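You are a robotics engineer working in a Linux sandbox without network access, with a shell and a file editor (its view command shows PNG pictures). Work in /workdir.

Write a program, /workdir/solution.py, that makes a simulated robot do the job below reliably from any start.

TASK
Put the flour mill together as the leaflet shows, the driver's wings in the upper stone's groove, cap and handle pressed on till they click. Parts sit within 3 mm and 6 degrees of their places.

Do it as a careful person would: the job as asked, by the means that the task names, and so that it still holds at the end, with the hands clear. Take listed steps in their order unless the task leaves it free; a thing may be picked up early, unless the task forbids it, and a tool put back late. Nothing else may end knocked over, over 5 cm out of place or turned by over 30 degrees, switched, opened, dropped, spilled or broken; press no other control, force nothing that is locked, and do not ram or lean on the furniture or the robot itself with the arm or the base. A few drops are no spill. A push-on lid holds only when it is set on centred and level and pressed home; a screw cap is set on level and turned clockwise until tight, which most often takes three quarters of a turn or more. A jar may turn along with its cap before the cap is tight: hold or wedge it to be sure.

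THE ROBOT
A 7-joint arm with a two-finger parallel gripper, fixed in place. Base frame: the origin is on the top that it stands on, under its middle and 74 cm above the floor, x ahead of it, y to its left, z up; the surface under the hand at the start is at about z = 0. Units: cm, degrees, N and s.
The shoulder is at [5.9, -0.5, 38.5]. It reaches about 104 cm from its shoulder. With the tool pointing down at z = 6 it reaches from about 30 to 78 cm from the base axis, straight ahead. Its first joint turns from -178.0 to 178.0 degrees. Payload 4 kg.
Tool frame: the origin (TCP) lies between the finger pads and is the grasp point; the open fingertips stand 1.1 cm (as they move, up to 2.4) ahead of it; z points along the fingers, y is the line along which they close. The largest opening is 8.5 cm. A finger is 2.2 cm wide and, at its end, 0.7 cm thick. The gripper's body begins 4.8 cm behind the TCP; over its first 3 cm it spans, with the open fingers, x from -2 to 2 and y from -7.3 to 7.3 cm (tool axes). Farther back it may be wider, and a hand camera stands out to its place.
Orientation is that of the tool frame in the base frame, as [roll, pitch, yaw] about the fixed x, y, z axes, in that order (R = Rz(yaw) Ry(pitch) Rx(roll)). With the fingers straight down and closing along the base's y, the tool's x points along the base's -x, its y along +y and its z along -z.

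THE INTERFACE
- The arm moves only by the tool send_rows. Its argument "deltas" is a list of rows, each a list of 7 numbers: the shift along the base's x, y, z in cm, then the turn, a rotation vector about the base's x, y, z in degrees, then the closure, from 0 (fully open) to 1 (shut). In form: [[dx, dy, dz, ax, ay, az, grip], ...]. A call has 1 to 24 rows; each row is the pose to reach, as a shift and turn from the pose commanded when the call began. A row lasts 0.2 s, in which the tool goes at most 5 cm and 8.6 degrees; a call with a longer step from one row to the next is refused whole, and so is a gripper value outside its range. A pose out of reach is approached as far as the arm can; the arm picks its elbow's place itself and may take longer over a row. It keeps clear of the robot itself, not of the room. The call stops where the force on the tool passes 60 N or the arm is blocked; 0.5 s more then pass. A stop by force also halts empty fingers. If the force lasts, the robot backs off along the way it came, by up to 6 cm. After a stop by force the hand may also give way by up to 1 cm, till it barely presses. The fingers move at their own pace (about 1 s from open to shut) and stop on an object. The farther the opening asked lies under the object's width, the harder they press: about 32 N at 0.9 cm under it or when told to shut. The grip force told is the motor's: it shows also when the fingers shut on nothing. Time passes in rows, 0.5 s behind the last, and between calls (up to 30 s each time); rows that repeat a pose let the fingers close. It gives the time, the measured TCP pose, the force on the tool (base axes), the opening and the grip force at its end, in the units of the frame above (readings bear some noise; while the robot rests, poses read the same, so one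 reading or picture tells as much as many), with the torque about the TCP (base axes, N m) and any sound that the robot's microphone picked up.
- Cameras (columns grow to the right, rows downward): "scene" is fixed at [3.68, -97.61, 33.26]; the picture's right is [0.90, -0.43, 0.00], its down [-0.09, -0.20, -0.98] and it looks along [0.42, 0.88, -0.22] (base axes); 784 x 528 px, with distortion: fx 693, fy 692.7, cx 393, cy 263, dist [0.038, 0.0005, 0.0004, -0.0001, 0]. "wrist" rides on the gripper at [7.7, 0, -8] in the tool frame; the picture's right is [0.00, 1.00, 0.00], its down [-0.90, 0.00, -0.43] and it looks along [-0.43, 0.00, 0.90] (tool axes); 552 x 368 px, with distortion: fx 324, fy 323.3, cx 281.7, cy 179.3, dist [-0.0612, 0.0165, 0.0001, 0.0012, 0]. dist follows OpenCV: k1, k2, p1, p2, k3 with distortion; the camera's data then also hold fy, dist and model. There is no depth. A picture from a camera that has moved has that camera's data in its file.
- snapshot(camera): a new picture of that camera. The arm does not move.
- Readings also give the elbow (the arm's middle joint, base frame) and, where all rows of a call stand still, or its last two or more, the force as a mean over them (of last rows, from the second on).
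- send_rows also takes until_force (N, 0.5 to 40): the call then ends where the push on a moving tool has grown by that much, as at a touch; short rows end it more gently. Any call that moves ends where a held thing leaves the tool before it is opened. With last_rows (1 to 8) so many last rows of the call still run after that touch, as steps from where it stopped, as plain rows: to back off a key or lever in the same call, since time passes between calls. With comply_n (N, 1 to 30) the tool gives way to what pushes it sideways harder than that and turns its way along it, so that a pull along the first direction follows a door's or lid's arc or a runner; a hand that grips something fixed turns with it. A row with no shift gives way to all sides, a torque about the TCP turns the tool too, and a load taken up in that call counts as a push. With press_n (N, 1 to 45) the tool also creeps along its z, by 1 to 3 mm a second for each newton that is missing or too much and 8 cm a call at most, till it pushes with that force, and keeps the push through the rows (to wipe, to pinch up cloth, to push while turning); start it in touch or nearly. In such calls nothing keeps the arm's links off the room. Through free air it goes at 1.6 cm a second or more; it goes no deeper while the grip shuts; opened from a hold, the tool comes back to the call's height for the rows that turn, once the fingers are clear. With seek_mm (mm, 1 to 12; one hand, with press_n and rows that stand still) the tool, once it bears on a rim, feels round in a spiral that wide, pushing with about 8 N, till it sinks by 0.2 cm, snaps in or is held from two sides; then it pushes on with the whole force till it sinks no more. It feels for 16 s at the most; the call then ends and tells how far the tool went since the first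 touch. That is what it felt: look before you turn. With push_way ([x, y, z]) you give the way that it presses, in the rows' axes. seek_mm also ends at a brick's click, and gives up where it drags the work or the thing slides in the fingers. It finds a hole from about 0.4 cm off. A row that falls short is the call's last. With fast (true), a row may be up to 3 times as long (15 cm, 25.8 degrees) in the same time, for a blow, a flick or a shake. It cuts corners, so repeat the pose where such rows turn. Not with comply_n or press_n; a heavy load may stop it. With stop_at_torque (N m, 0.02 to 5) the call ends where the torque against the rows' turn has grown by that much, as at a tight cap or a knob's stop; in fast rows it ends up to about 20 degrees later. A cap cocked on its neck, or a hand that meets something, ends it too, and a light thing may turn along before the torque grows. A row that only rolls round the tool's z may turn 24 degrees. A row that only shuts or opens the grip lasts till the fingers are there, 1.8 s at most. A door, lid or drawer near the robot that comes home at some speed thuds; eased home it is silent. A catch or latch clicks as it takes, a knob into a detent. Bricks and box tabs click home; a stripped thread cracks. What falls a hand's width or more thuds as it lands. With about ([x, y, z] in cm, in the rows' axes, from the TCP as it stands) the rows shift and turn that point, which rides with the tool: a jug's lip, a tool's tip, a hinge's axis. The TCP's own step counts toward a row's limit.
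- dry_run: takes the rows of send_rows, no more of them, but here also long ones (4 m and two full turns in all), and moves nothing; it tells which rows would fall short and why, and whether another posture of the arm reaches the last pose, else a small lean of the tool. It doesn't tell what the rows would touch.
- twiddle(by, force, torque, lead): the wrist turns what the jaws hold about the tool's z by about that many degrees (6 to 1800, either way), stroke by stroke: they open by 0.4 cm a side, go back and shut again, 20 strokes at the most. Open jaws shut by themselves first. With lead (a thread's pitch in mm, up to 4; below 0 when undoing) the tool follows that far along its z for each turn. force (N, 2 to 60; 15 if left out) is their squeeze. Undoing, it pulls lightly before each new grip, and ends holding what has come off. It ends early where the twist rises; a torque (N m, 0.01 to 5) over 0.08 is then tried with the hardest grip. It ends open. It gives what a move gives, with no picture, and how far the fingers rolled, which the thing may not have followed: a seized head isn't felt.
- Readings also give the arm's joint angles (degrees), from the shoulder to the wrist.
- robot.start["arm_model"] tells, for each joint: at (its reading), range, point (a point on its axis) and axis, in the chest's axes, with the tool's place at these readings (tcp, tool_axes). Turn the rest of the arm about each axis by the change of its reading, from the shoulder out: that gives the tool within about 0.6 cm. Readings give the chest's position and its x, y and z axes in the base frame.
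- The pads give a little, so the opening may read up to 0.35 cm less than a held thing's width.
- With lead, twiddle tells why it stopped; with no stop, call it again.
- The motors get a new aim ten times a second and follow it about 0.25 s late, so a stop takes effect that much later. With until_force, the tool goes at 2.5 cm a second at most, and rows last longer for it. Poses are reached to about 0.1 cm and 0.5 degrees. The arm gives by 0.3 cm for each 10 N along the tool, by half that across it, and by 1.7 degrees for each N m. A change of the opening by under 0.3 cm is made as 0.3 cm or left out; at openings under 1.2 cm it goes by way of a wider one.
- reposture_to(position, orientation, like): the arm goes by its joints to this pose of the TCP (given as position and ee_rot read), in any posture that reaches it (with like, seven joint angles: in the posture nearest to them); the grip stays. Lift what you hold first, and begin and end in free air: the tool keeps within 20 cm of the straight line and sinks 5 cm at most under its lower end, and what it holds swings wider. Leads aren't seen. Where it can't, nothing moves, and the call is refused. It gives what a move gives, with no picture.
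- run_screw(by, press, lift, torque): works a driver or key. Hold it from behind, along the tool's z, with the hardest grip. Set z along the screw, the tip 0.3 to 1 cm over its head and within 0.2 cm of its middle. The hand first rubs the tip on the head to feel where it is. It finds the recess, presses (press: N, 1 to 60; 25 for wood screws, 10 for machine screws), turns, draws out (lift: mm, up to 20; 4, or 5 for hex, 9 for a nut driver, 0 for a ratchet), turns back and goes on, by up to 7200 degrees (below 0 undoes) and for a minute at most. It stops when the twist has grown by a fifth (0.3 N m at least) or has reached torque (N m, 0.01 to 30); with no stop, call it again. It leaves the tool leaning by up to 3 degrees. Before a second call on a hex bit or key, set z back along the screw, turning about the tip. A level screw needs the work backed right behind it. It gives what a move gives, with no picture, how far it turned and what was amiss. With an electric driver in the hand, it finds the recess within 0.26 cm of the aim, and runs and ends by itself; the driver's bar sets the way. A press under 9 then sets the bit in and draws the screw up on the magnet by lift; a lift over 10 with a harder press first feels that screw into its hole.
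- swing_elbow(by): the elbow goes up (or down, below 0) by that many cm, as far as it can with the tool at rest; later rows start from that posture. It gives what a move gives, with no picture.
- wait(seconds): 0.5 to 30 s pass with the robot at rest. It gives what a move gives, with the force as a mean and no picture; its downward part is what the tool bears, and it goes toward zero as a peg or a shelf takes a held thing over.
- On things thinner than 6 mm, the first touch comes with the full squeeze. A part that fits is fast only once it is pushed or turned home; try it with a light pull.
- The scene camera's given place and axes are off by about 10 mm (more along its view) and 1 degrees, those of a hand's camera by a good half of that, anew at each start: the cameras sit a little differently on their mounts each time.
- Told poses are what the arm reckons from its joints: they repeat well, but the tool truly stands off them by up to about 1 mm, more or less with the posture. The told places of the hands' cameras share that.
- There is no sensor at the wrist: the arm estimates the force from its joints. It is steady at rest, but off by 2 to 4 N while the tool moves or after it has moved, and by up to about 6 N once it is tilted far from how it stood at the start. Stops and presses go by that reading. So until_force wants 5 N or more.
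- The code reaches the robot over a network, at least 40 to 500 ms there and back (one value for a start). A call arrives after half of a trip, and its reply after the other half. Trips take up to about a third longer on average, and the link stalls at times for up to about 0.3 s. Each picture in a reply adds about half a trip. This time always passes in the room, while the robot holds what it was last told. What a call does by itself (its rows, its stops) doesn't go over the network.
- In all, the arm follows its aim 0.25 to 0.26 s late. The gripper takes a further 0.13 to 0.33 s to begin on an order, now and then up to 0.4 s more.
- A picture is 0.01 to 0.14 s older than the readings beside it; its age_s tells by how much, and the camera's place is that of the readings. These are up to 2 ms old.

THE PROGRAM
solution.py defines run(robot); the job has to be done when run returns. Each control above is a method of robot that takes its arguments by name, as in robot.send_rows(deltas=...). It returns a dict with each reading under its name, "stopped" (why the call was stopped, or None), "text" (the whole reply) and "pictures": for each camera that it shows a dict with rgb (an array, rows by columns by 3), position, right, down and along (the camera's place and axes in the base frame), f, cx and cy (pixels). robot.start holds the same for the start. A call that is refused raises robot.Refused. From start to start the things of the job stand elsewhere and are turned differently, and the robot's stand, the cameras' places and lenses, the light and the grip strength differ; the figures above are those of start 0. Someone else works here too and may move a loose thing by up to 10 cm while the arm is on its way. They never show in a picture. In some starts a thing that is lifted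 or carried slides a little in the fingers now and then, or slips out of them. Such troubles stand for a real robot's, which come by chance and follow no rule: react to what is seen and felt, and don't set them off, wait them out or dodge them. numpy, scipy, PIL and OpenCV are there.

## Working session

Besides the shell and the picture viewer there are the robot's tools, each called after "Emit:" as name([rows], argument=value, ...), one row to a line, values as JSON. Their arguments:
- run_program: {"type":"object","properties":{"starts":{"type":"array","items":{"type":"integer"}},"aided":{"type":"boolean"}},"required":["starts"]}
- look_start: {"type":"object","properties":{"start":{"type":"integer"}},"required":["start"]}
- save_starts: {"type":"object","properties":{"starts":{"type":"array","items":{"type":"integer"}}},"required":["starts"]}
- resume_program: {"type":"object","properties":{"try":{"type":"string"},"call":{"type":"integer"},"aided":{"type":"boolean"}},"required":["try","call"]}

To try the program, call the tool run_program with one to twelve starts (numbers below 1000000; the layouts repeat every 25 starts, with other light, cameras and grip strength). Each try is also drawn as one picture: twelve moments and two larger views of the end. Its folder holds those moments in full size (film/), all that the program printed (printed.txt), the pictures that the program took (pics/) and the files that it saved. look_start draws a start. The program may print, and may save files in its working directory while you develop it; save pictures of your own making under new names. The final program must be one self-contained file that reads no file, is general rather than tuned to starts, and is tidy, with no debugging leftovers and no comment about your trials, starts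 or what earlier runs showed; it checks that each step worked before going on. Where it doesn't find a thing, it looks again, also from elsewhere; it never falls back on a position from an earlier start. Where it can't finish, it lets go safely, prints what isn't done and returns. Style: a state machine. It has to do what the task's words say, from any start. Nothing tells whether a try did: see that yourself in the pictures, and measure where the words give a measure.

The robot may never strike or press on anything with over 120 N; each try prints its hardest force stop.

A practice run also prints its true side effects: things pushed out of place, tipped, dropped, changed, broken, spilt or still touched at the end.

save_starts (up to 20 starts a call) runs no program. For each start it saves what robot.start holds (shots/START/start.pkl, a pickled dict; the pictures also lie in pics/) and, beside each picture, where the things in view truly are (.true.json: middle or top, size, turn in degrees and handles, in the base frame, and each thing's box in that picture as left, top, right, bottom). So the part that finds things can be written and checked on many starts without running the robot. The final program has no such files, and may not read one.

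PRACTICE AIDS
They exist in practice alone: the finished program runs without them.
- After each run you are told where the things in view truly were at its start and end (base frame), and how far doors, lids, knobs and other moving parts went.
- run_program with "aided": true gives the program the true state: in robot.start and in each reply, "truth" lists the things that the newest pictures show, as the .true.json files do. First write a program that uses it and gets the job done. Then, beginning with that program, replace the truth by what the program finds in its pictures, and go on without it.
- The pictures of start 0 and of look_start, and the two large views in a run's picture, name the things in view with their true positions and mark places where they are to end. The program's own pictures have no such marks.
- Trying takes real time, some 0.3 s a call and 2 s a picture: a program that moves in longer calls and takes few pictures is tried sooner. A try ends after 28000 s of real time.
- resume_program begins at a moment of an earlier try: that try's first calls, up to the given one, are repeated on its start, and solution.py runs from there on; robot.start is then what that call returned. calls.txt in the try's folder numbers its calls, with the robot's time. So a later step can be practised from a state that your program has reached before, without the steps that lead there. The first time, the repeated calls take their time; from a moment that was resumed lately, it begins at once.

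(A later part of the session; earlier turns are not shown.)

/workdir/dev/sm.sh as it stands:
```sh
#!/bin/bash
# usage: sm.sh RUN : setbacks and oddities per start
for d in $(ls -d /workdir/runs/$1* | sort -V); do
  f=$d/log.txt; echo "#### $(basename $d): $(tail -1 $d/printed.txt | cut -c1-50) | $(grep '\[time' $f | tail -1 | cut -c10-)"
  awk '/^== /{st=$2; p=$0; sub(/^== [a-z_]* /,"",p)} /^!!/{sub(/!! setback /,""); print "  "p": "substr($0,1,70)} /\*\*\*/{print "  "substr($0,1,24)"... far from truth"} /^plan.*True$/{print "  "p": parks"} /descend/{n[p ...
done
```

Emit:
run_program(starts=[0,1,2,3,4,5,6,7,8,9,11,12], aided=true)

```text
start 0: the program ran to its end; ended at 1708 s after 752 calls; force stops 0; side effects: none; picture: runs/031_start0/film.png
truly, at the start (base frame, cm): flour mill housing middle [51.8, -12.3, 3.5], turned 39.0 degrees; bed stone middle [39.0, -34.7, 2.1], turned 135.0 degrees; runner stone middle [29.1, -43.5, 2.1], turned 49.0 degrees; wooden hoop middle [15.0, -24.5, 3.4], turned -156.0 degrees; flour drawer middle [31.4, -20.1, 2.9], turned 120.0 degrees; spindle middle [67.5, 19.4, 8.8], turned 45.0 degrees; winged driver middle [70.4, -5.1, 2.2], turned -32.0 degrees; short spring middle [83.7, 9.4, 2.6], turned 114.0 degrees; hopper middle [60.8, 7.8, 3.3], turned 45.0 degrees; bearing bar middle [77.5, -1.9, 1.5], turned -76.0 degrees; mill crank middle [77.8, 9.9, 2.5], turned 45.0 degrees; crank handle middle [87.8, 3.3, 2.1], turned -103.0 degrees; spindle cap middle [74.8, 14.7, 2.0], turned 37.0 degrees; flour mill leaflet middle [34.4, 11.0, 13.3], turned 45.0 degrees; hopper board middle [71.1, 7.4, 1.9], turned 45.0 degrees
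truly, at the end (base frame, cm): flour mill housing middle [51.8, -12.3, 3.5], turned 39.0 degrees; wooden hoop middle [51.1, -11.4, 8.9], turned 97.0 degrees; flour drawer middle [55.3, -16.6, 2.7], turned 39.0 degrees; spindle middle [51.1, -11.4, 11.8], turned 39.0 degrees; short spring middle [51.1, -11.3, 13.8], turned 25.0 degrees; hopper middle [51.1, -11.4, 13.3], turned 54.0 degrees; bearing bar middle [51.1, -11.3, 15.8], turned -141.0 degrees; mill crank middle [54.2, -8.8, 18.1], turned 39.0 degrees; crank handle middle [57.5, -6.2, 19.8], turned 58.0 degrees; spindle cap middle [51.1, -11.3, 19.3], turned -28.0 degrees; hopper board middle [71.1, 7.4, 1.9], turned 45.0 degrees; millstone board middle [31.3, -33.0, 0.5], turned 43.0 degrees; flour mill leaflet middle [34.4, 11.0, 13.3], turned 45.0 degrees
The mill is put together.

start 1: the program ran to its end; ended at 2837 s after 1234 calls; force stops 0; side effects: none; picture: runs/031_start1/film.png
truly, at the start (base frame, cm): flour mill housing middle [50.2, -11.1, 3.5], turned 40.0 degrees; bed stone middle [44.4, -33.4, 2.1], turned 41.0 degrees; runner stone middle [35.0, -48.3, 2.1], turned -171.0 degrees; wooden hoop middle [16.4, -26.4, 3.5], turned 159.0 degrees; flour drawer middle [33.2, -20.6, 2.9], turned -39.0 degrees; spindle middle [67.5, 19.4, 8.8], turned 45.0 degrees; winged driver middle [77.4, -2.4, 2.2], turned 153.0 degrees; short spring middle [76.0, 14.1, 2.6], turned -51.0 degrees; hopper middle [60.8, 7.8, 3.3], turned 45.0 degrees; bearing bar middle [71.5, -8.1, 1.5], turned 164.0 degrees; mill crank middle [89.9, 1.2, 1.0], turned 45.0 degrees; crank handle middle [81.0, 3.2, 3.3], turned 45.0 degrees; spindle cap middle [73.2, 9.8, 2.0], turned -178.0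 degrees; millstone board middle [33.6, -31.6, 0.5], turned 41.0 degrees
truly, at the end (base frame, cm): flour mill housing middle [50.2, -11.1, 3.5], turned 40.0 degrees; wooden hoop middle [49.4, -10.0, 8.9], turned 54.0 degrees; flour drawer middle [53.7, -15.3, 2.7], turned 40.0 degrees; short spring middle [49.5, -10.1, 13.8], turned -110.0 degrees; hopper middle [49.3, -10.0, 13.3], turned -111.0 degrees; bearing bar middle [49.4, -10.1, 15.8], turned -140.0 degrees; mill crank middle [52.5, -7.5, 18.1], turned 40.0 degrees; crank handle middle [55.7, -4.8, 19.8], turned -47.0 degrees; millstone board middle [33.6, -31.6, 0.5], turned 41.0 degrees; hopper board middle [71.1, 7.4, 1.9], turned 45.0 degrees; flour mill leaflet middle [37.3, 15.4, 13.3], turned 41.0 degrees
The mill is put together.

start 2: the program ran to its end; ended at 1813 s after 799 calls; force stops 0; side effects: none; picture: runs/031_start2/film.png
truly, at the start (base frame, cm): flour mill housing middle [53.6, -11.7, 3.5], turned 49.0 degrees; bed stone middle [48.0, -32.6, 2.1], turned -168.0 degrees; runner stone middle [29.7, -42.8, 2.1], turned -53.0 degrees; wooden hoop middle [16.5, -22.4, 3.4], turned -32.0 degrees; flour drawer middle [36.0, -20.3, 2.9], turned 37.0 degrees; spindle middle [67.5, 19.4, 8.8], turned 45.0 degrees; winged driver middle [67.5, -0.4, 2.2], turned 45.0 degrees; short spring middle [78.1, 6.0, 2.6], turned 117.0 degrees; hopper middle [60.8, 7.8, 3.3], turned 45.0 degrees; bearing bar middle [73.8, -4.0, 1.9], turned 45.0 degrees; mill crank middle [81.1, 11.6, 2.5], turned 147.0 degrees; crank handle middle [71.2, 10.2, 2.2], turned 46.0 degrees; spindle cap middle [87.5, 4.8, 2.0], turned 24.0 degrees; millstone board middle [33.9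, -29.9, 0.5], turned 37.0 degrees; flour mill leaflet middle [34.0, 11.5, 13.3], turned 43.0 degrees; hopper board middle [71.1, 7.4, 1.9], turned 45.0 degrees
truly, at the end (base frame, cm): flour mill housing middle [53.6, -11.7, 3.5], turned 49.0 degrees; wooden hoop middle [52.7, -10.8, 8.9], turned -122.0 degrees; flour drawer middle [57.8, -15.4, 2.7], turned 49.0 degrees; spindle middle [52.7, -10.9, 11.8], turned -41.0 degrees; short spring middle [52.8, -10.9, 13.8], turned -20.0 degrees; hopper middle [52.8, -10.9, 13.3], turned -12.0 degrees; bearing bar middle [52.7, -11.0, 15.8], turned 49.0 degrees; mill crank middle [55.3, -7.9, 18.1], turned 49.0 degrees; crank handle middle [58.1, -4.7, 19.8], turned 64.0 degrees; spindle cap middle [52.7, -10.9, 19.3], turned 47.0 degrees; millstone board middle [33.9, -29.9, 0.5], turned 37.0 degrees; hopper board middle [71.1, 7.4, 1.9], turned 45.0 degrees
The mill is put together.

start 3: the program ran to its end; ended at 1957 s after 875 calls; force stops 0; side effects: none; picture: runs/031_start3/film.png
truly, at the start (base frame, cm): flour mill housing middle [55.7, 6.2, 3.5], turned 135.0 degrees; bed stone middle [76.5, -4.1, 2.1], turned 145.0 degrees; runner stone middle [87.5, -21.1, 2.1], turned -93.0 degrees; wooden hoop middle [67.3, -29.5, 3.7], turned -44.0 degrees; flour drawer middle [61.9, -10.7, 2.9], turned -55.0 degrees; spindle middle [23.4, 17.4, 8.8], turned 138.0 degrees; winged driver middle [46.2, 17.1, 2.2], turned 162.0 degrees; short spring middle [38.1, 29.2, 2.6], turned -97.0 degrees; hopper middle [35.4, 11.3, 3.3], turned 138.0 degrees; bearing bar middle [42.5, 25.1, 1.9], turned 50.0 degrees; mill crank middle [32.3, 28.1, 2.5], turned 138.0 degrees; crank handle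 middle [26.0, 26.6, 2.2], turned -160.0 degrees; spindle cap middle [43.0, 36.5, 1.4], turned 73.0 degrees; flour mill leaflet middle [33.1, -17.4, 13.3], turned 136.0 degrees; hopper board middle [35.2, 21.6, 1.9], turned 138.0 degrees; millstone board middle [72.5, -15.9, 0.5], turned 135.0 degrees
truly, at the end (base frame, cm): flour mill housing middle [55.7, 6.2, 3.5], turned 135.0 degrees; runner stone middle [54.9, 5.4, 9.5], turned 134.0 degrees; wooden hoop middle [54.8, 5.3, 8.9], turned -118.0 degrees; flour drawer middle [59.6, 10.1, 2.7], turned 135.0 degrees; spindle middle [54.9, 5.3, 11.8], turned 134.0 degrees; winged driver middle [54.9, 5.3, 11.0], turned -46.0 degrees; short spring middle [54.9, 5.3, 13.8], turned 23.0 degrees; hopper middle [54.9, 5.4, 13.3], turned 105.0 degrees; bearing bar middle [54.9, 5.2, 15.8], turned -44.0 degrees; mill crank middle [52.1, 8.1, 18.1], turned 136.0 degrees; crank handle middle [49.1, 11.0, 19.8], turned 81.0 degrees; spindle cap middle [54.9, 5.3, 19.3], turned 1.0 degrees; millstone board middle [72.5, -15.9, 0.5], turned 135.0 degrees; hopper board middle [35.2, 21.6, 1.9], turned 138.0 degrees; flour mill leaflet middle [33.1, -17.4, 13.3], turned 136.0 degrees
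The mill is put together.

start 4: the program ran to its end; ended at 2105 s after 949 calls; force stops 0; side effects: none; picture: runs/031_start4/film.png
truly, at the start (base frame, cm): flour mill housing middle [57.0, 8.3, 3.5], turned 132.0 degrees; bed stone middle [77.2, 3.6, 2.1], turned -85.0 degrees; runner stone middle [95.3, -12.1, 1.9], turned 129.0 degrees; wooden hoop middle [76.2, -24.2, 3.7], turned 54.0 degrees; flour drawer middle [66.4, -9.2, 2.9], turned -54.0 degrees; spindle middle [26.5, 21.6, 8.8], turned 135.0 degrees; winged driver middle [45.7, 23.1, 2.2], turned 68.0 degrees; short spring middle [35.4, 26.3, 2.6], turned -6.0 degrees; hopper middle [38.2, 14.8, 3.3], turned 135.0 degrees; bearing bar middle [50.0, 27.8, 1.9], turned 135.0 degrees; mill crank middle [36.0, 31.8, 2.5], turned 135.0 degrees; crank handle middle [41.6, 49.4, 1.2], turned -83.0 degrees; spindle cap middle [30.2, 28.2, 2.0], turned 122.0 degrees; hopper board middle [38.5, 25.1, 1.9], turned 135.0 degrees
truly, at the end (base frame, cm): flour mill housing middle [57.0, 8.3, 3.5], turned 132.0 degrees; wooden hoop middle [56.1, 7.5, 8.9], turned -123.0 degrees; flour drawer middle [61.0, 12.1, 2.7], turned 132.0 degrees; spindle middle [56.1, 7.5, 11.8], turned 42.0 degrees; short spring middle [56.0, 7.5, 13.8], turned 98.0 degrees; hopper middle [56.1, 7.4, 13.3], turned -65.0 degrees; bearing bar middle [56.1, 7.4, 15.8], turned -47.0 degrees; mill crank middle [53.3, 10.5, 18.1], turned 134.0 degrees; crank handle middle [50.4, 13.5, 19.8], turned -53.0 degrees; spindle cap middle [56.1, 7.6, 19.3], turned 144.0 degrees; hopper board middle [38.5, 25.1, 1.9], turned 135.0 degrees; millstone board middle [74.6, -12.0, 0.5], turned 133.0 degrees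; bakery box left front ear middle [54.2, 14.6, -21.9], turned to -0.0 degrees (shut 90.0, open 0.0); flour mill leaflet middle [38.1, -15.0, 13.3], turned 137.0 degrees; bakery box front wall middle [47.2, 21.8, -21.9], turned to 0.0 degrees (shut 90.0, open 0.0)
truly, parts that move: bakery box left inner wall turns from 90 (shut) to 0 (open) degrees: -0 at the start, -0 to -0 on the way, -0 at the end; bakery box right outer wall turns from 90 (shut) to 0 (open) degrees: -0 at the start, -0 to -0 on the way, -0 at the end; bakery box front wall turns from 90 (shut) to 0 (open) degrees: 0 at the start, 0 to 0 on the way, 0 at the end; bakery box right front ear turns from 90 (shut) to 0 (open) degrees: -0 at the start, -0 to -0 on the way, -0 at the end; bakery box left front ear turns from 90 (shut) to 0 (open) degrees: -0 at the start, -0 to -0 on the way, -0 at the end
The mill is put together.

start 5: the program ran to its end; ended at 1762 s after 773 calls; force stops 0; side effects: none; picture: runs/031_start5/film.png
truly, at the start (base frame, cm): flour mill housing middle [53.0, 10.9, 3.5], turned 137.0 degrees; bed stone middle [76.9, 6.9, 2.1], turned -51.0 degrees; runner stone middle [90.3, -4.1, 2.1], turned 45.0 degrees; wooden hoop middle [72.1, -19.6, 3.7], turned -131.0 degrees; flour drawer middle [63.7, -7.5, 2.9], turned -51.0 degrees; spindle middle [23.0, 25.1, 8.8], turned 135.0 degrees; winged driver middle [42.8, 25.1, 2.2], turned 135.0 degrees; short spring middle [25.6, 34.5, 2.6], turned -125.0 degrees; hopper middle [34.6, 18.4, 3.3], turned 135.0 degrees; bearing bar middle [46.5, 31.3, 1.9], turned 135.0 degrees; mill crank middle [32.5, 35.4, 2.5], turned 135.0 degrees; crank handle middle [43.7, 40.4, 2.2], turned -178.0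 degrees; spindle cap middle [34.4, 41.6, 2.0], turned -129.0 degrees; flour mill leaflet middle [36.4, -11.3, 13.3], turned 137.0 degrees; hopper board middle [35.0, 28.6, 1.9], turned 135.0 degrees
truly, at the end (base frame, cm): flour mill housing middle [53.0, 10.9, 3.5], turned 137.0 degrees; wooden hoop middle [52.3, 9.9, 8.9], turned -118.0 degrees; flour drawer middle [56.7, 15.0, 2.7], turned 137.0 degrees; spindle middle [52.2, 10.0, 11.8], turned -134.0 degrees; short spring middle [52.2, 10.0, 13.8], turned -94.0 degrees; hopper middle [52.3, 9.9, 13.3], turned -163.0 degrees; bearing bar middle [52.1, 9.9, 15.8], turned 138.0 degrees; mill crank middle [49.2, 12.7, 18.1], turned 138.0 degrees; crank handle middle [46.1, 15.6, 19.8], turned 131.0 degrees; spindle cap middle [52.2, 10.0, 19.3], turned -78.0 degrees; hopper board middle [35.0, 28.6, 1.9], turned 135.0 degrees; millstone board middle [72.9, -6.7, 0.5], turned 135.0 degrees; flour mill leaflet middle [36.4, -11.3, 13.3], turned 137.0 degrees; bakery box left front ear middle [50.7, 18.1, -21.9], turned to -0.0 degrees (shut 90.0, open 0.0); bakery box front wall middle [43.7, 25.3, -21.9], turned to 0.0 degrees (shut 90.0, open 0.0)
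truly, parts that move: bakery box left front ear turns from 90 (shut) to 0 (open) degrees: -0 at the start, -0 to -0 on the way, -0 at the end; bakery box front wall turns from 90 (shut) to 0 (open) degrees: 0 at the start, 0 to 0 on the way, 0 at the end; bakery box right front ear turns from 90 (shut) to 0 (open) degrees: -0 at the start, -0 to -0 on the way, -0 at the end
The mill is put together.

start 6: the program ran to its end; ended at 1908 s after 842 calls; force stops 0; side effects: none; picture: runs/031_start6/film.png
truly, at the start (base frame, cm): flour mill housing middle [53.8, 2.9, 3.5], turned 135.0 degrees; bed stone middle [72.4, -3.0, 2.1], turned -56.0 degrees; runner stone middle [90.4, -16.0, 2.1], turned 7.0 degrees; wooden hoop middle [76.8, -25.2, 3.7], turned 157.0 degrees; flour drawer middle [60.9, -12.6, 2.9], turned 89.0 degrees; spindle middle [23.0, 18.0, 8.8], turned 135.0 degrees; winged driver middle [42.8, 18.0, 2.2], turned 135.0 degrees; short spring middle [28.2, 27.7, 2.6], turned -75.0 degrees; hopper middle [34.6, 11.3, 3.3], turned 135.0 degrees; bearing bar middle [49.5, 21.0, 1.4], turned 141.0 degrees; mill crank middle [40.9, 39.3, 2.1], turned 164.0 degrees; crank handle middle [45.6, 34.7, 1.6], turned 102.0 degrees; spindle cap middle [33.9, 32.4, 2.0], turned 89.0 degrees; flour mill leaflet middle [38.7, -22.6, 13.3], turned 134.0 degrees; millstone board middle [73.6, -14.6, 0.5], turned 129.0 degrees
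truly, at the end (base frame, cm): flour mill housing middle [53.8, 2.9, 3.5], turned 135.0 degrees; wooden hoop middle [53.0, 1.8, 8.9], turned -8.0 degrees; flour drawer middle [57.6, 6.8, 2.7], turned 135.0 degrees; spindle middle [52.9, 2.0, 11.8], turned 134.0 degrees; short spring middle [53.0, 1.9, 13.8], turned 144.0 degrees; hopper middle [53.0, 1.9, 13.3], turned -166.0 degrees; bearing bar middle [52.9, 2.0, 15.8], turned -44.0 degrees; mill crank middle [50.1, 4.8, 18.1], turned 134.0 degrees; crank handle middle [47.2, 7.9, 19.8], turned 13.0 degrees; spindle cap middle [52.9, 1.9, 19.3], turned 106.0 degrees; hopper board middle [35.0, 21.6, 1.9], turned 135.0 degrees; millstone board middle [73.5, -14.6, 0.5], turned 129.0 degrees; flour mill leaflet middle [38.7, -22.6, 13.3], turned 134.0 degrees
The mill is put together.

start 7: the program ran to its end; ended at 1106 s after 475 calls; force stops 0; side effects: none; picture: runs/031_start7/film.png
truly, at the start (base frame, cm): flour mill housing middle [53.3, 11.3, 3.5], turned 131.0 degrees; bed stone middle [76.9, 6.6, 2.1], turned 106.0 degrees; runner stone middle [88.1, -2.1, 2.0], turned 138.0 degrees; wooden hoop middle [71.5, -28.5, 3.3], turned 108.0 degrees; flour drawer middle [62.6, -3.1, 2.9], turned -146.0 degrees; spindle middle [23.0, 25.1, 8.8], turned 135.0 degrees; winged driver middle [42.8, 25.1, 2.2], turned 135.0 degrees; short spring middle [28.3, 34.5, 2.6], turned -44.0 degrees; hopper middle [32.4, 20.2, 3.3], turned -56.0 degrees; bearing bar middle [49.4, 32.7, 1.9], turned 138.0 degrees; mill crank middle [37.3, 34.4, 2.5], turned 48.0 degrees; crank handle middle [44.7, 46.0, 1.2], turned -12.0 degrees; spindle cap middle [39.0, 30.1, 2.0], turned 132.0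 degrees; flour mill leaflet middle [34.0, -9.1, 13.3], turned 134.0 degrees; millstone board middle [72.5, -8.8, 0.5], turned 135.0 degrees
truly, at the end (base frame, cm): flour mill housing middle [53.3, 11.3, 3.5], turned 131.0 degrees; bed stone middle [52.4, 10.4, 7.3], turned -22.0 degrees; runner stone middle [52.4, 10.4, 9.5], turned -49.0 degrees; wooden hoop middle [71.5, -28.5, 3.3], turned 108.0 degrees; flour drawer middle [62.7, -3.1, 2.9], turned -146.0 degrees; spindle middle [52.4, 10.4, 11.8], turned -137.0 degrees; winged driver middle [52.3, 10.4, 11.0], turned -49.0 degrees; short spring middle [52.3, 10.4, 13.8], turned 9.0 degrees; hopper middle [32.4, 20.2, 3.3], turned -56.0 degrees; bearing bar middle [49.4, 32.7, 1.9], turned 138.0 degrees; mill crank middle [37.3, 34.4, 2.5], turned 48.0 degrees; crank handle middle [44.7, 46.0, 1.2], turned -12.0 degrees; spindle cap middle [39.0, 30.1, 2.0], turned 132.0 degrees; millstone board middle [72.5, -8.8, 0.5], turned 135.0 degrees; flour mill leaflet middle [34.0, -9.1, 13.3], turned 134.0 degrees
Not done: hoop, hopper, bar, crank, cap, handle, drawer

start 8: the program ran to its end; ended at 2689 s after 1003 calls; force stops 0; side effects: none; picture: runs/031_start8/film.png
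truly, at the start (base frame, cm): flour mill housing middle [58.1, 7.8, 3.5], turned 137.0 degrees; bed stone middle [74.3, 0.2, 2.1], turned 135.0 degrees; runner stone middle [90.4, -9.7, 2.1], turned 136.0 degrees; wooden hoop middle [81.2, -26.9, 3.7], turned -124.0 degrees; flour drawer middle [63.1, -12.9, 2.9], turned -117.0 degrees; spindle middle [26.5, 21.6, 8.8], turned 135.0 degrees; winged driver middle [48.4, 19.5, 2.2], turned 105.0 degrees; short spring middle [40.2, 25.1, 2.6], turned 32.0 degrees; hopper middle [38.2, 14.9, 3.3], turned 135.0 degrees; bearing bar middle [53.9, 30.3, 1.9], turned -51.0 degrees; mill crank middle [36.0, 31.8, 2.5], turned 135.0 degrees; crank handle middle [43.2, 43.2, 1.7], turned 93.0 degrees; spindle cap middle [45.7, 38.6, 2.0], turned -116.0 degrees; flour mill leaflet middle [36.1, -12.6, 13.3], turned 133.0 degrees; millstone board middle [76.5, -14.0, 0.5], turned 136.0 degrees
truly, at the end (base frame, cm): flour mill housing middle [58.1, 7.8, 3.5], turned 137.0 degrees; wooden hoop middle [57.4, 6.9, 8.9], turned 75.0 degrees; flour drawer middle [61.8, 11.9, 2.7], turned 137.0 degrees; spindle middle [57.3, 6.9, 11.8], turned 135.0 degrees; short spring middle [57.4, 7.0, 13.8], turned -126.0 degrees; hopper middle [57.4, 7.0, 13.3], turned -118.0 degrees; bearing bar middle [57.3, 6.9, 15.8], turned 138.0 degrees; mill crank middle [54.4, 9.6, 18.1], turned 137.0 degrees; crank handle middle [51.3, 12.5, 19.8], turned 90.0 degrees; spindle cap middle [57.3, 6.9, 19.3], turned -9.0 degrees; hopper board middle [38.5, 25.1, 1.9], turned 135.0 degrees; flour mill leaflet middle [36.1, -12.6, 13.3], turned 133.0 degrees; millstone board middle [76.5, -14.0, 0.5], turned 136.0 degrees
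The mill is put together.

start 9: the program ran to its end; ended at 2156 s after 853 calls; force stops 0; side effects: none; picture: runs/031_start9/film.png
truly, at the start (base frame, cm): flour mill housing middle [51.2, 10.3, 3.5], turned 138.0 degrees; bed stone middle [76.0, 4.4, 2.1], turned 31.0 degrees; runner stone middle [92.4, -8.9, 1.9], turned 29.0 degrees; wooden hoop middle [74.9, -17.5, 3.7], turned -137.0 degrees; flour drawer middle [62.2, -7.3, 2.9], turned 134.0 degrees; spindle middle [23.0, 25.1, 8.8], turned 135.0 degrees; winged driver middle [42.9, 30.3, 2.2], turned 151.0 degrees; short spring middle [33.1, 29.0, 2.6], turned -17.0 degrees; hopper middle [34.6, 18.4, 3.3], turned 135.0 degrees; bearing bar middle [53.7, 28.0, 1.4], turned -30.0 degrees; mill crank middle [27.5, 34.6, 2.5], turned 73.0 degrees; crank handle middle [39.6, 41.1, 2.2], turned -40.0 degrees; spindle cap middle [40.4, 47.0, 1.0], turned 97.0 degrees; hopper board middle [35.0, 28.6, 1.9], turned 135.0 degrees
truly, at the end (base frame, cm): flour mill housing middle [51.2, 10.3, 3.5], turned 138.0 degrees; wooden hoop middle [50.4, 9.4, 8.9], turned 146.0 degrees; flour drawer middle [54.9, 14.4, 2.7], turned 138.0 degrees; spindle middle [50.5, 9.3, 11.8], turned 139.0 degrees; short spring middle [50.5, 9.3, 13.8], turned -22.0 degrees; hopper middle [50.5, 9.5, 13.3], turned 107.0 degrees; bearing bar middle [50.4, 9.4, 15.8], turned 137.0 degrees; mill crank middle [47.6, 12.1, 18.1], turned 138.0 degrees; crank handle middle [44.5, 14.9, 19.8], turned 79.0 degrees; spindle cap middle [50.5, 9.4, 19.3], turned 15.0 degrees; hopper board middle [35.0, 28.6, 1.9], turned 135.0 degrees; millstone board middle [71.8, -8.4, 0.5], turned 134.0 degrees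; flour mill leaflet middle [36.6, -12.5, 13.3], turned 132.0 degrees
The mill is put together.

start 11: the program ran to its end; ended at 1778 s after 774 calls; force stops 0; side effects: none; picture: runs/031_start11/film.png
truly, at the start (base frame, cm): flour mill housing middle [52.4, -11.3, 3.5], turned 45.0 degrees; bed stone middle [44.5, -33.7, 2.1], turned -116.0 degrees; runner stone middle [25.6, -42.5, 2.1], turned -170.0 degrees; wooden hoop middle [17.9, -25.0, 3.6], turned 133.0 degrees; flour drawer middle [32.2, -16.5, 2.9], turned 112.0 degrees; spindle middle [67.5, 19.4, 8.8], turned 45.0 degrees; winged driver middle [67.7, 14.6, 2.2], turned -136.0 degrees; short spring middle [71.1, 13.1, 2.6], turned 45.0 degrees; hopper middle [59.3, 5.4, 3.3], turned -36.0 degrees; bearing bar middle [71.2, -6.4, 1.9], turned -15.0 degrees; mill crank middle [77.8, 9.9, 2.5], turned 45.0 degrees; crank handle middle [74.9, 17.3, 2.2], turned -178.0 degrees; spindle cap middle [85.7, -1.7, 1.0], turned -168.0 degrees; millstone board middle [33.2, -31.2, 0.5], turned 48.0 degrees
truly, at the end (base frame, cm): flour mill housing middle [52.4, -11.4, 3.5], turned 45.0 degrees; wooden hoop middle [51.5, -10.5, 8.9], turned 49.0 degrees; flour drawer middle [56.2, -15.3, 2.7], turned 45.0 degrees; short spring middle [51.5, -10.5, 13.8], turned -130.0 degrees; hopper middle [51.6, -10.5, 13.3], turned 85.0 degrees; bearing bar middle [51.5, -10.6, 15.8], turned -135.0 degrees; mill crank middle [54.4, -7.7, 18.1], turned 44.0 degrees; crank handle middle [57.4, -4.8, 19.8], turned -78.0 degrees; spindle cap middle [51.5, -10.5, 19.3], turned 172.0 degrees; millstone board middle [33.2, -31.2, 0.5], turned 48.0 degrees; hopper board middle [71.1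, 7.4, 1.9], turned 45.0 degrees; flour mill leaflet middle [36.2, 14.2, 13.3], turned 51.0 degrees
The mill is put together.

start 12: the program ran to its end; ended at 2011 s after 910 calls; force stops 0; side effects: none; picture: runs/031_start12/film.png
truly, at the start (base frame, cm): flour mill housing middle [52.8, 7.0, 3.5], turned 133.0 degrees; bed stone middle [78.3, -3.4, 2.1], turned -91.0 degrees; runner stone middle [88.6, -14.1, 1.9], turned -65.0 degrees; wooden hoop middle [74.9, -26.4, 3.5], turned -32.0 degrees; flour drawer middle [61.4, -11.4, 2.9], turned 108.0 degrees; spindle middle [23.0, 25.1, 8.8], turned 135.0 degrees; winged driver middle [46.3, 22.4, 2.2], turned 29.0 degrees; short spring middle [29.3, 28.6, 2.6], turned 135.0 degrees; hopper middle [34.6, 18.4, 3.3], turned 135.0 degrees; bearing bar middle [48.4, 35.0, 1.9], turned -50.0 degrees; mill crank middle [30.1, 38.1, 2.5], turned 40.0 degrees; crank handle middle [38.7, 43.1, 2.2], turned -61.0 degrees; spindle cap middle [41.1, 32.7, 2.0], turned 109.0 degrees; flour mill leaflet middle [36.5, -12.2, 13.3], turned 137.0 degrees; millstone board middle [72.2, -9.1, 0.5], turned 134.0 degrees; hopper board middle [35.0, 28.6, 1.9], turned 135.0 degrees
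truly, at the end (base frame, cm): flour mill housing middle [52.8, 7.0, 3.5], turned 133.0 degrees; wooden hoop middle [51.7, 6.3, 8.9], turned -179.0 degrees; flour drawer middle [56.7, 10.9, 2.7], turned 133.0 degrees; spindle middle [51.9, 6.2, 11.8], turned 134.0 degrees; short spring middle [51.8, 6.2, 13.8], turned -89.0 degrees; hopper middle [51.8, 6.2, 13.3], turned 148.0 degrees; bearing bar middle [51.9, 6.2, 15.8], turned 133.0 degrees; mill crank middle [49.1, 9.0, 18.1], turned 135.0 degrees; crank handle middle [46.2, 11.9, 19.8], turned -168.0 degrees; spindle cap middle [51.9, 6.1, 19.3], turned -118.0 degrees; hopper board middle [35.0, 28.6, 1.9], turned 135.0 degrees; millstone board middle [72.2, -9.1, 0.5], turned 134.0 degrees; flour mill leaflet middle [36.5, -12.2, 13.3], turned 137.0 degrees
The mill is put together.
```

```bash
cd /workdir; cp -r src tmp/src_031; dev/sm.sh 031
```

```text
#### 031_start0: The mill is put together. | 23:04:03 cpu 248 sim 1686 send_rows 1434 wait 114 snapshot 82 swing_elbow 14
  nudge handle
#### 031_start1: The mill is put together. | 23:21:34 cpu 397 sim 2810 send_rows 2105 wait 183 snapshot 149 swing_elbow 52
  bed stone: carry stopped on the way: stopped in row 2: the held thing left the to
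  crank: parks
  crank: carry stopped on the way: stopped in row 8: the held thing left the to
     11   crank: parks
  crank: pick it is not in the fingers
  measure crank 0.22 at [ ... far from truth
  handle: carry stopped on the way: stopped in row 13: the held thing left the t
  pecks crank:11
#### 031_start2: The mill is put together. | 23:07:45 cpu 269 sim 1792 send_rows 1482 wait 114 snapshot 84 swing_elbow 17
  cap: pick it is not in the fingers
  handle: carry stopped on the way: stopped in row 14: the held thing left the t
  nudge bar
#### 031_start3: The mill is put together. | 23:10:09 cpu 291 sim 1934 send_rows 1615 wait 141 snapshot 92 swing_elbow 31
  driver: pick the fingers met something
  measure driver 0.27 at [... far from truth
  nudge bar
  nudge cap
  nudge handle
#### 031_start4: The mill is put together. | 23:11:21 cpu 315 sim 2082 send_rows 1652 wait 138 snapshot 94 swing_elbow 34
  runner stone: parks
      2   runner stone: carry stopped on the way: stopped in row 2: the held thing left the to
  runner stone: carry stopped on the way: stopped in row 5: the held thing left the to
  crank: pick it is not in the fingers
  drawer: carry stopped on the way: stopped in row 13: the held thing left the t
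  nudge bar
  nudge cap
#### 031_start5: The mill is put together. | 23:07:54 cpu 257 sim 1741 send_rows 1517 wait 112 snapshot 77 swing_elbow 27
  nudge bar
#### 031_start6: The mill is put together. | 23:08:41 cpu 264 sim 1887 send_rows 1582 wait 125 snapshot 84 swing_elbow 37
  nudge runner stone
  driver: pick it is not in the fingers
  nudge bar
  pecks hoop:4
#### 031_start7: Not done: hoop, hopper, bar, crank, cap, handle, d | 22:51:38 cpu 212 sim 1104 send_rows 714 wait 73 snapshot 52 swing_elbow 28
      3   runner stone: pick it is not in the fingers
  nudge runner stone
  spring: check stopped on the way: it fell short
  spring: locate stopped on the way: it fell short
     10   hoop: locate stopped on the way: it fell short
  pecks runner stone:4
#### 031_start8: The mill is put together. | 23:16:45 cpu 313 sim 2661 send_rows 1897 wait 200 snapshot 160 swing_elbow 63
  seek board 0.4 at [37.35... far from truth
  held 0.25 [-0.07  0.05 -... far from truth
  held 0.27 [-0.01 -0.03 -... far from truth
  nudge runner stone
  cap: carry stopped on the way: stopped in row 14: the held thing left the t
  measure cap 0.13 at [54.... far from truth
  handle: parks
  handle: carry stopped on the way: stopped in row 12: the held thing left the t
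  measure handle 0.24 at [... far from truth
  nudge bar
  nudge cap
#### 031_start9: The mill is put together. | 23:11:00 cpu 290 sim 2124 send_rows 1609 wait 160 snapshot 124 swing_elbow 35
  seek crank 0.5 at [26.94... far from truth
  nudge runner stone
  measure spring 0.34 at [... far from truth
  hoop: pick it is not in the fingers
  nudge handle
  nudge cap
#### 031_start11: The mill is put together. | 23:06:47 cpu 267 sim 1754 send_rows 1419 wait 112 snapshot 84 swing_elbow 26
  handle: parks
#### 031_start12: The mill is put together. | 23:09:51 cpu 292 sim 1988 send_rows 1630 swing_elbow 27 wait 146 snapshot 100
  held 0.21 [-0.07  0.05 -... far from truth
  held 0.26 [-0.01  0.01 -... far from truth
  nudge runner stone
  spindle: pick it is not in the fingers
  crank: carry stopped on the way: stopped in row 10: the held thing left the t
  handle: carry stopped on the way: stopped in row 15: the held thing left the t
  nudge bar
  nudge handle
  nudge cap
```

```bash
cd /workdir && ls src dev && wc -l src/*.py && cat dev/build.sh dev/sm.sh dev/lg.sh
```

```text
dev:
base0.py
build.sh
e1.py
e2.py
ex1.py
ex10.py
ex2.py
ex3.py
ex4.py
ex5.py
ex6.py
ex7.py
ex8.py
ex9.py
lg.sh
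lib.py
lint.py
m1.py
measure.py
measure2.py
models0.py
mont.py
off.py
ov.py
pics.py
rec.py
sm.sh
sub.py
t1.py
t10.py
t11.py
t12.py
t13.py
t14.py
t15.py
t16.py
t17.py
t18.py
t19.py
t2.py
t20.py
t21.py
t22.py
t23.py
t24.py
t25.py
t26.py
t27.py
t28.py
t29.py
t3.py
t30.py
t31.py
t32.py
t33.py
t34.py
t35.py
t36.py
t37.py
t38.py
t4.py
t5.py
t6.py
t7.py
t8.py
t9.py
tr.py
x_drop.py

src:
a_math.py
b_shape.py
c_parts.py
d_view.py
e_fit.py
f_kin.py
g_find.py
h_world.py
i_plan.py
j_arm.py
k_eyes.py
n_job.py
    97 src/a_math.py
    90 src/b_shape.py
   174 src/c_parts.py
   218 src/d_view.py
    60 src/e_fit.py
   126 src/f_kin.py
   226 src/g_find.py
    69 src/h_world.py
   189 src/i_plan.py
    87 src/j_arm.py
   220 src/k_eyes.py
   567 src/n_job.py
  2123 total
#!/bin/bash
# usage: build.sh LIMIT [RESUME-tuple] [extra file]
cd /workdir
{ cat src/[a-z]_*.py dev/rec.py; echo "LIMIT=${1:-99}"; echo "RESUME=${2:-None}"; [ -n "$3" ] && cat "$3"; } > solution.py
python dev/lint.py solution.py
#!/bin/bash
# usage: sm.sh RUN : setbacks and oddities per start
for d in $(ls -d /workdir/runs/$1* | sort -V); do
  f=$d/log.txt; echo "#### $(basename $d): $(tail -1 $d/printed.txt | cut -c1-50) | $(grep '\[time' $f | tail -1 | cut -c10-)"
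  awk '/^== /{st=$2; p=$0; sub(/^== [a-z_]* /,"",p)} /^!!/{sub(/!! setback /,""); print "  "p": "substr($0,1,70)} /\*\*\*/{print "  "substr($0,1,24)"... far from truth"} /^plan.*True$/{print "  "p": parks"} /descend/{n[p]++} /^== straighten/{print "  nudge "p} /^== put_back/{print "  put_back "p} END{s=""; for(k in n) if(n[k]>2) s=s" "k":"n[k]; if(s) print "  pecks"s}' $f | grep -v 'seek leaflet\|seek housing' | uniq -c | sed 's,^ *1 ,,' | head -14
done
#!/bin/bash
# usage: lg.sh RUN [pattern-from] : short log
f=/workdir/runs/$1/log.txt; [ -f $f ] || f=$(ls -d /workdir/runs/$1*|head -1)/log.txt
sed -n "/${2:-.}/,\$p" $f | grep -v '^  \[' | grep -v '^go' | grep -v '^== \(carry\|align\|release\|check\|pick\|plan\)' | sed 's/  */ /g; s/\[ /[/g; s/ \]/]/g' | cut -c1-170
```

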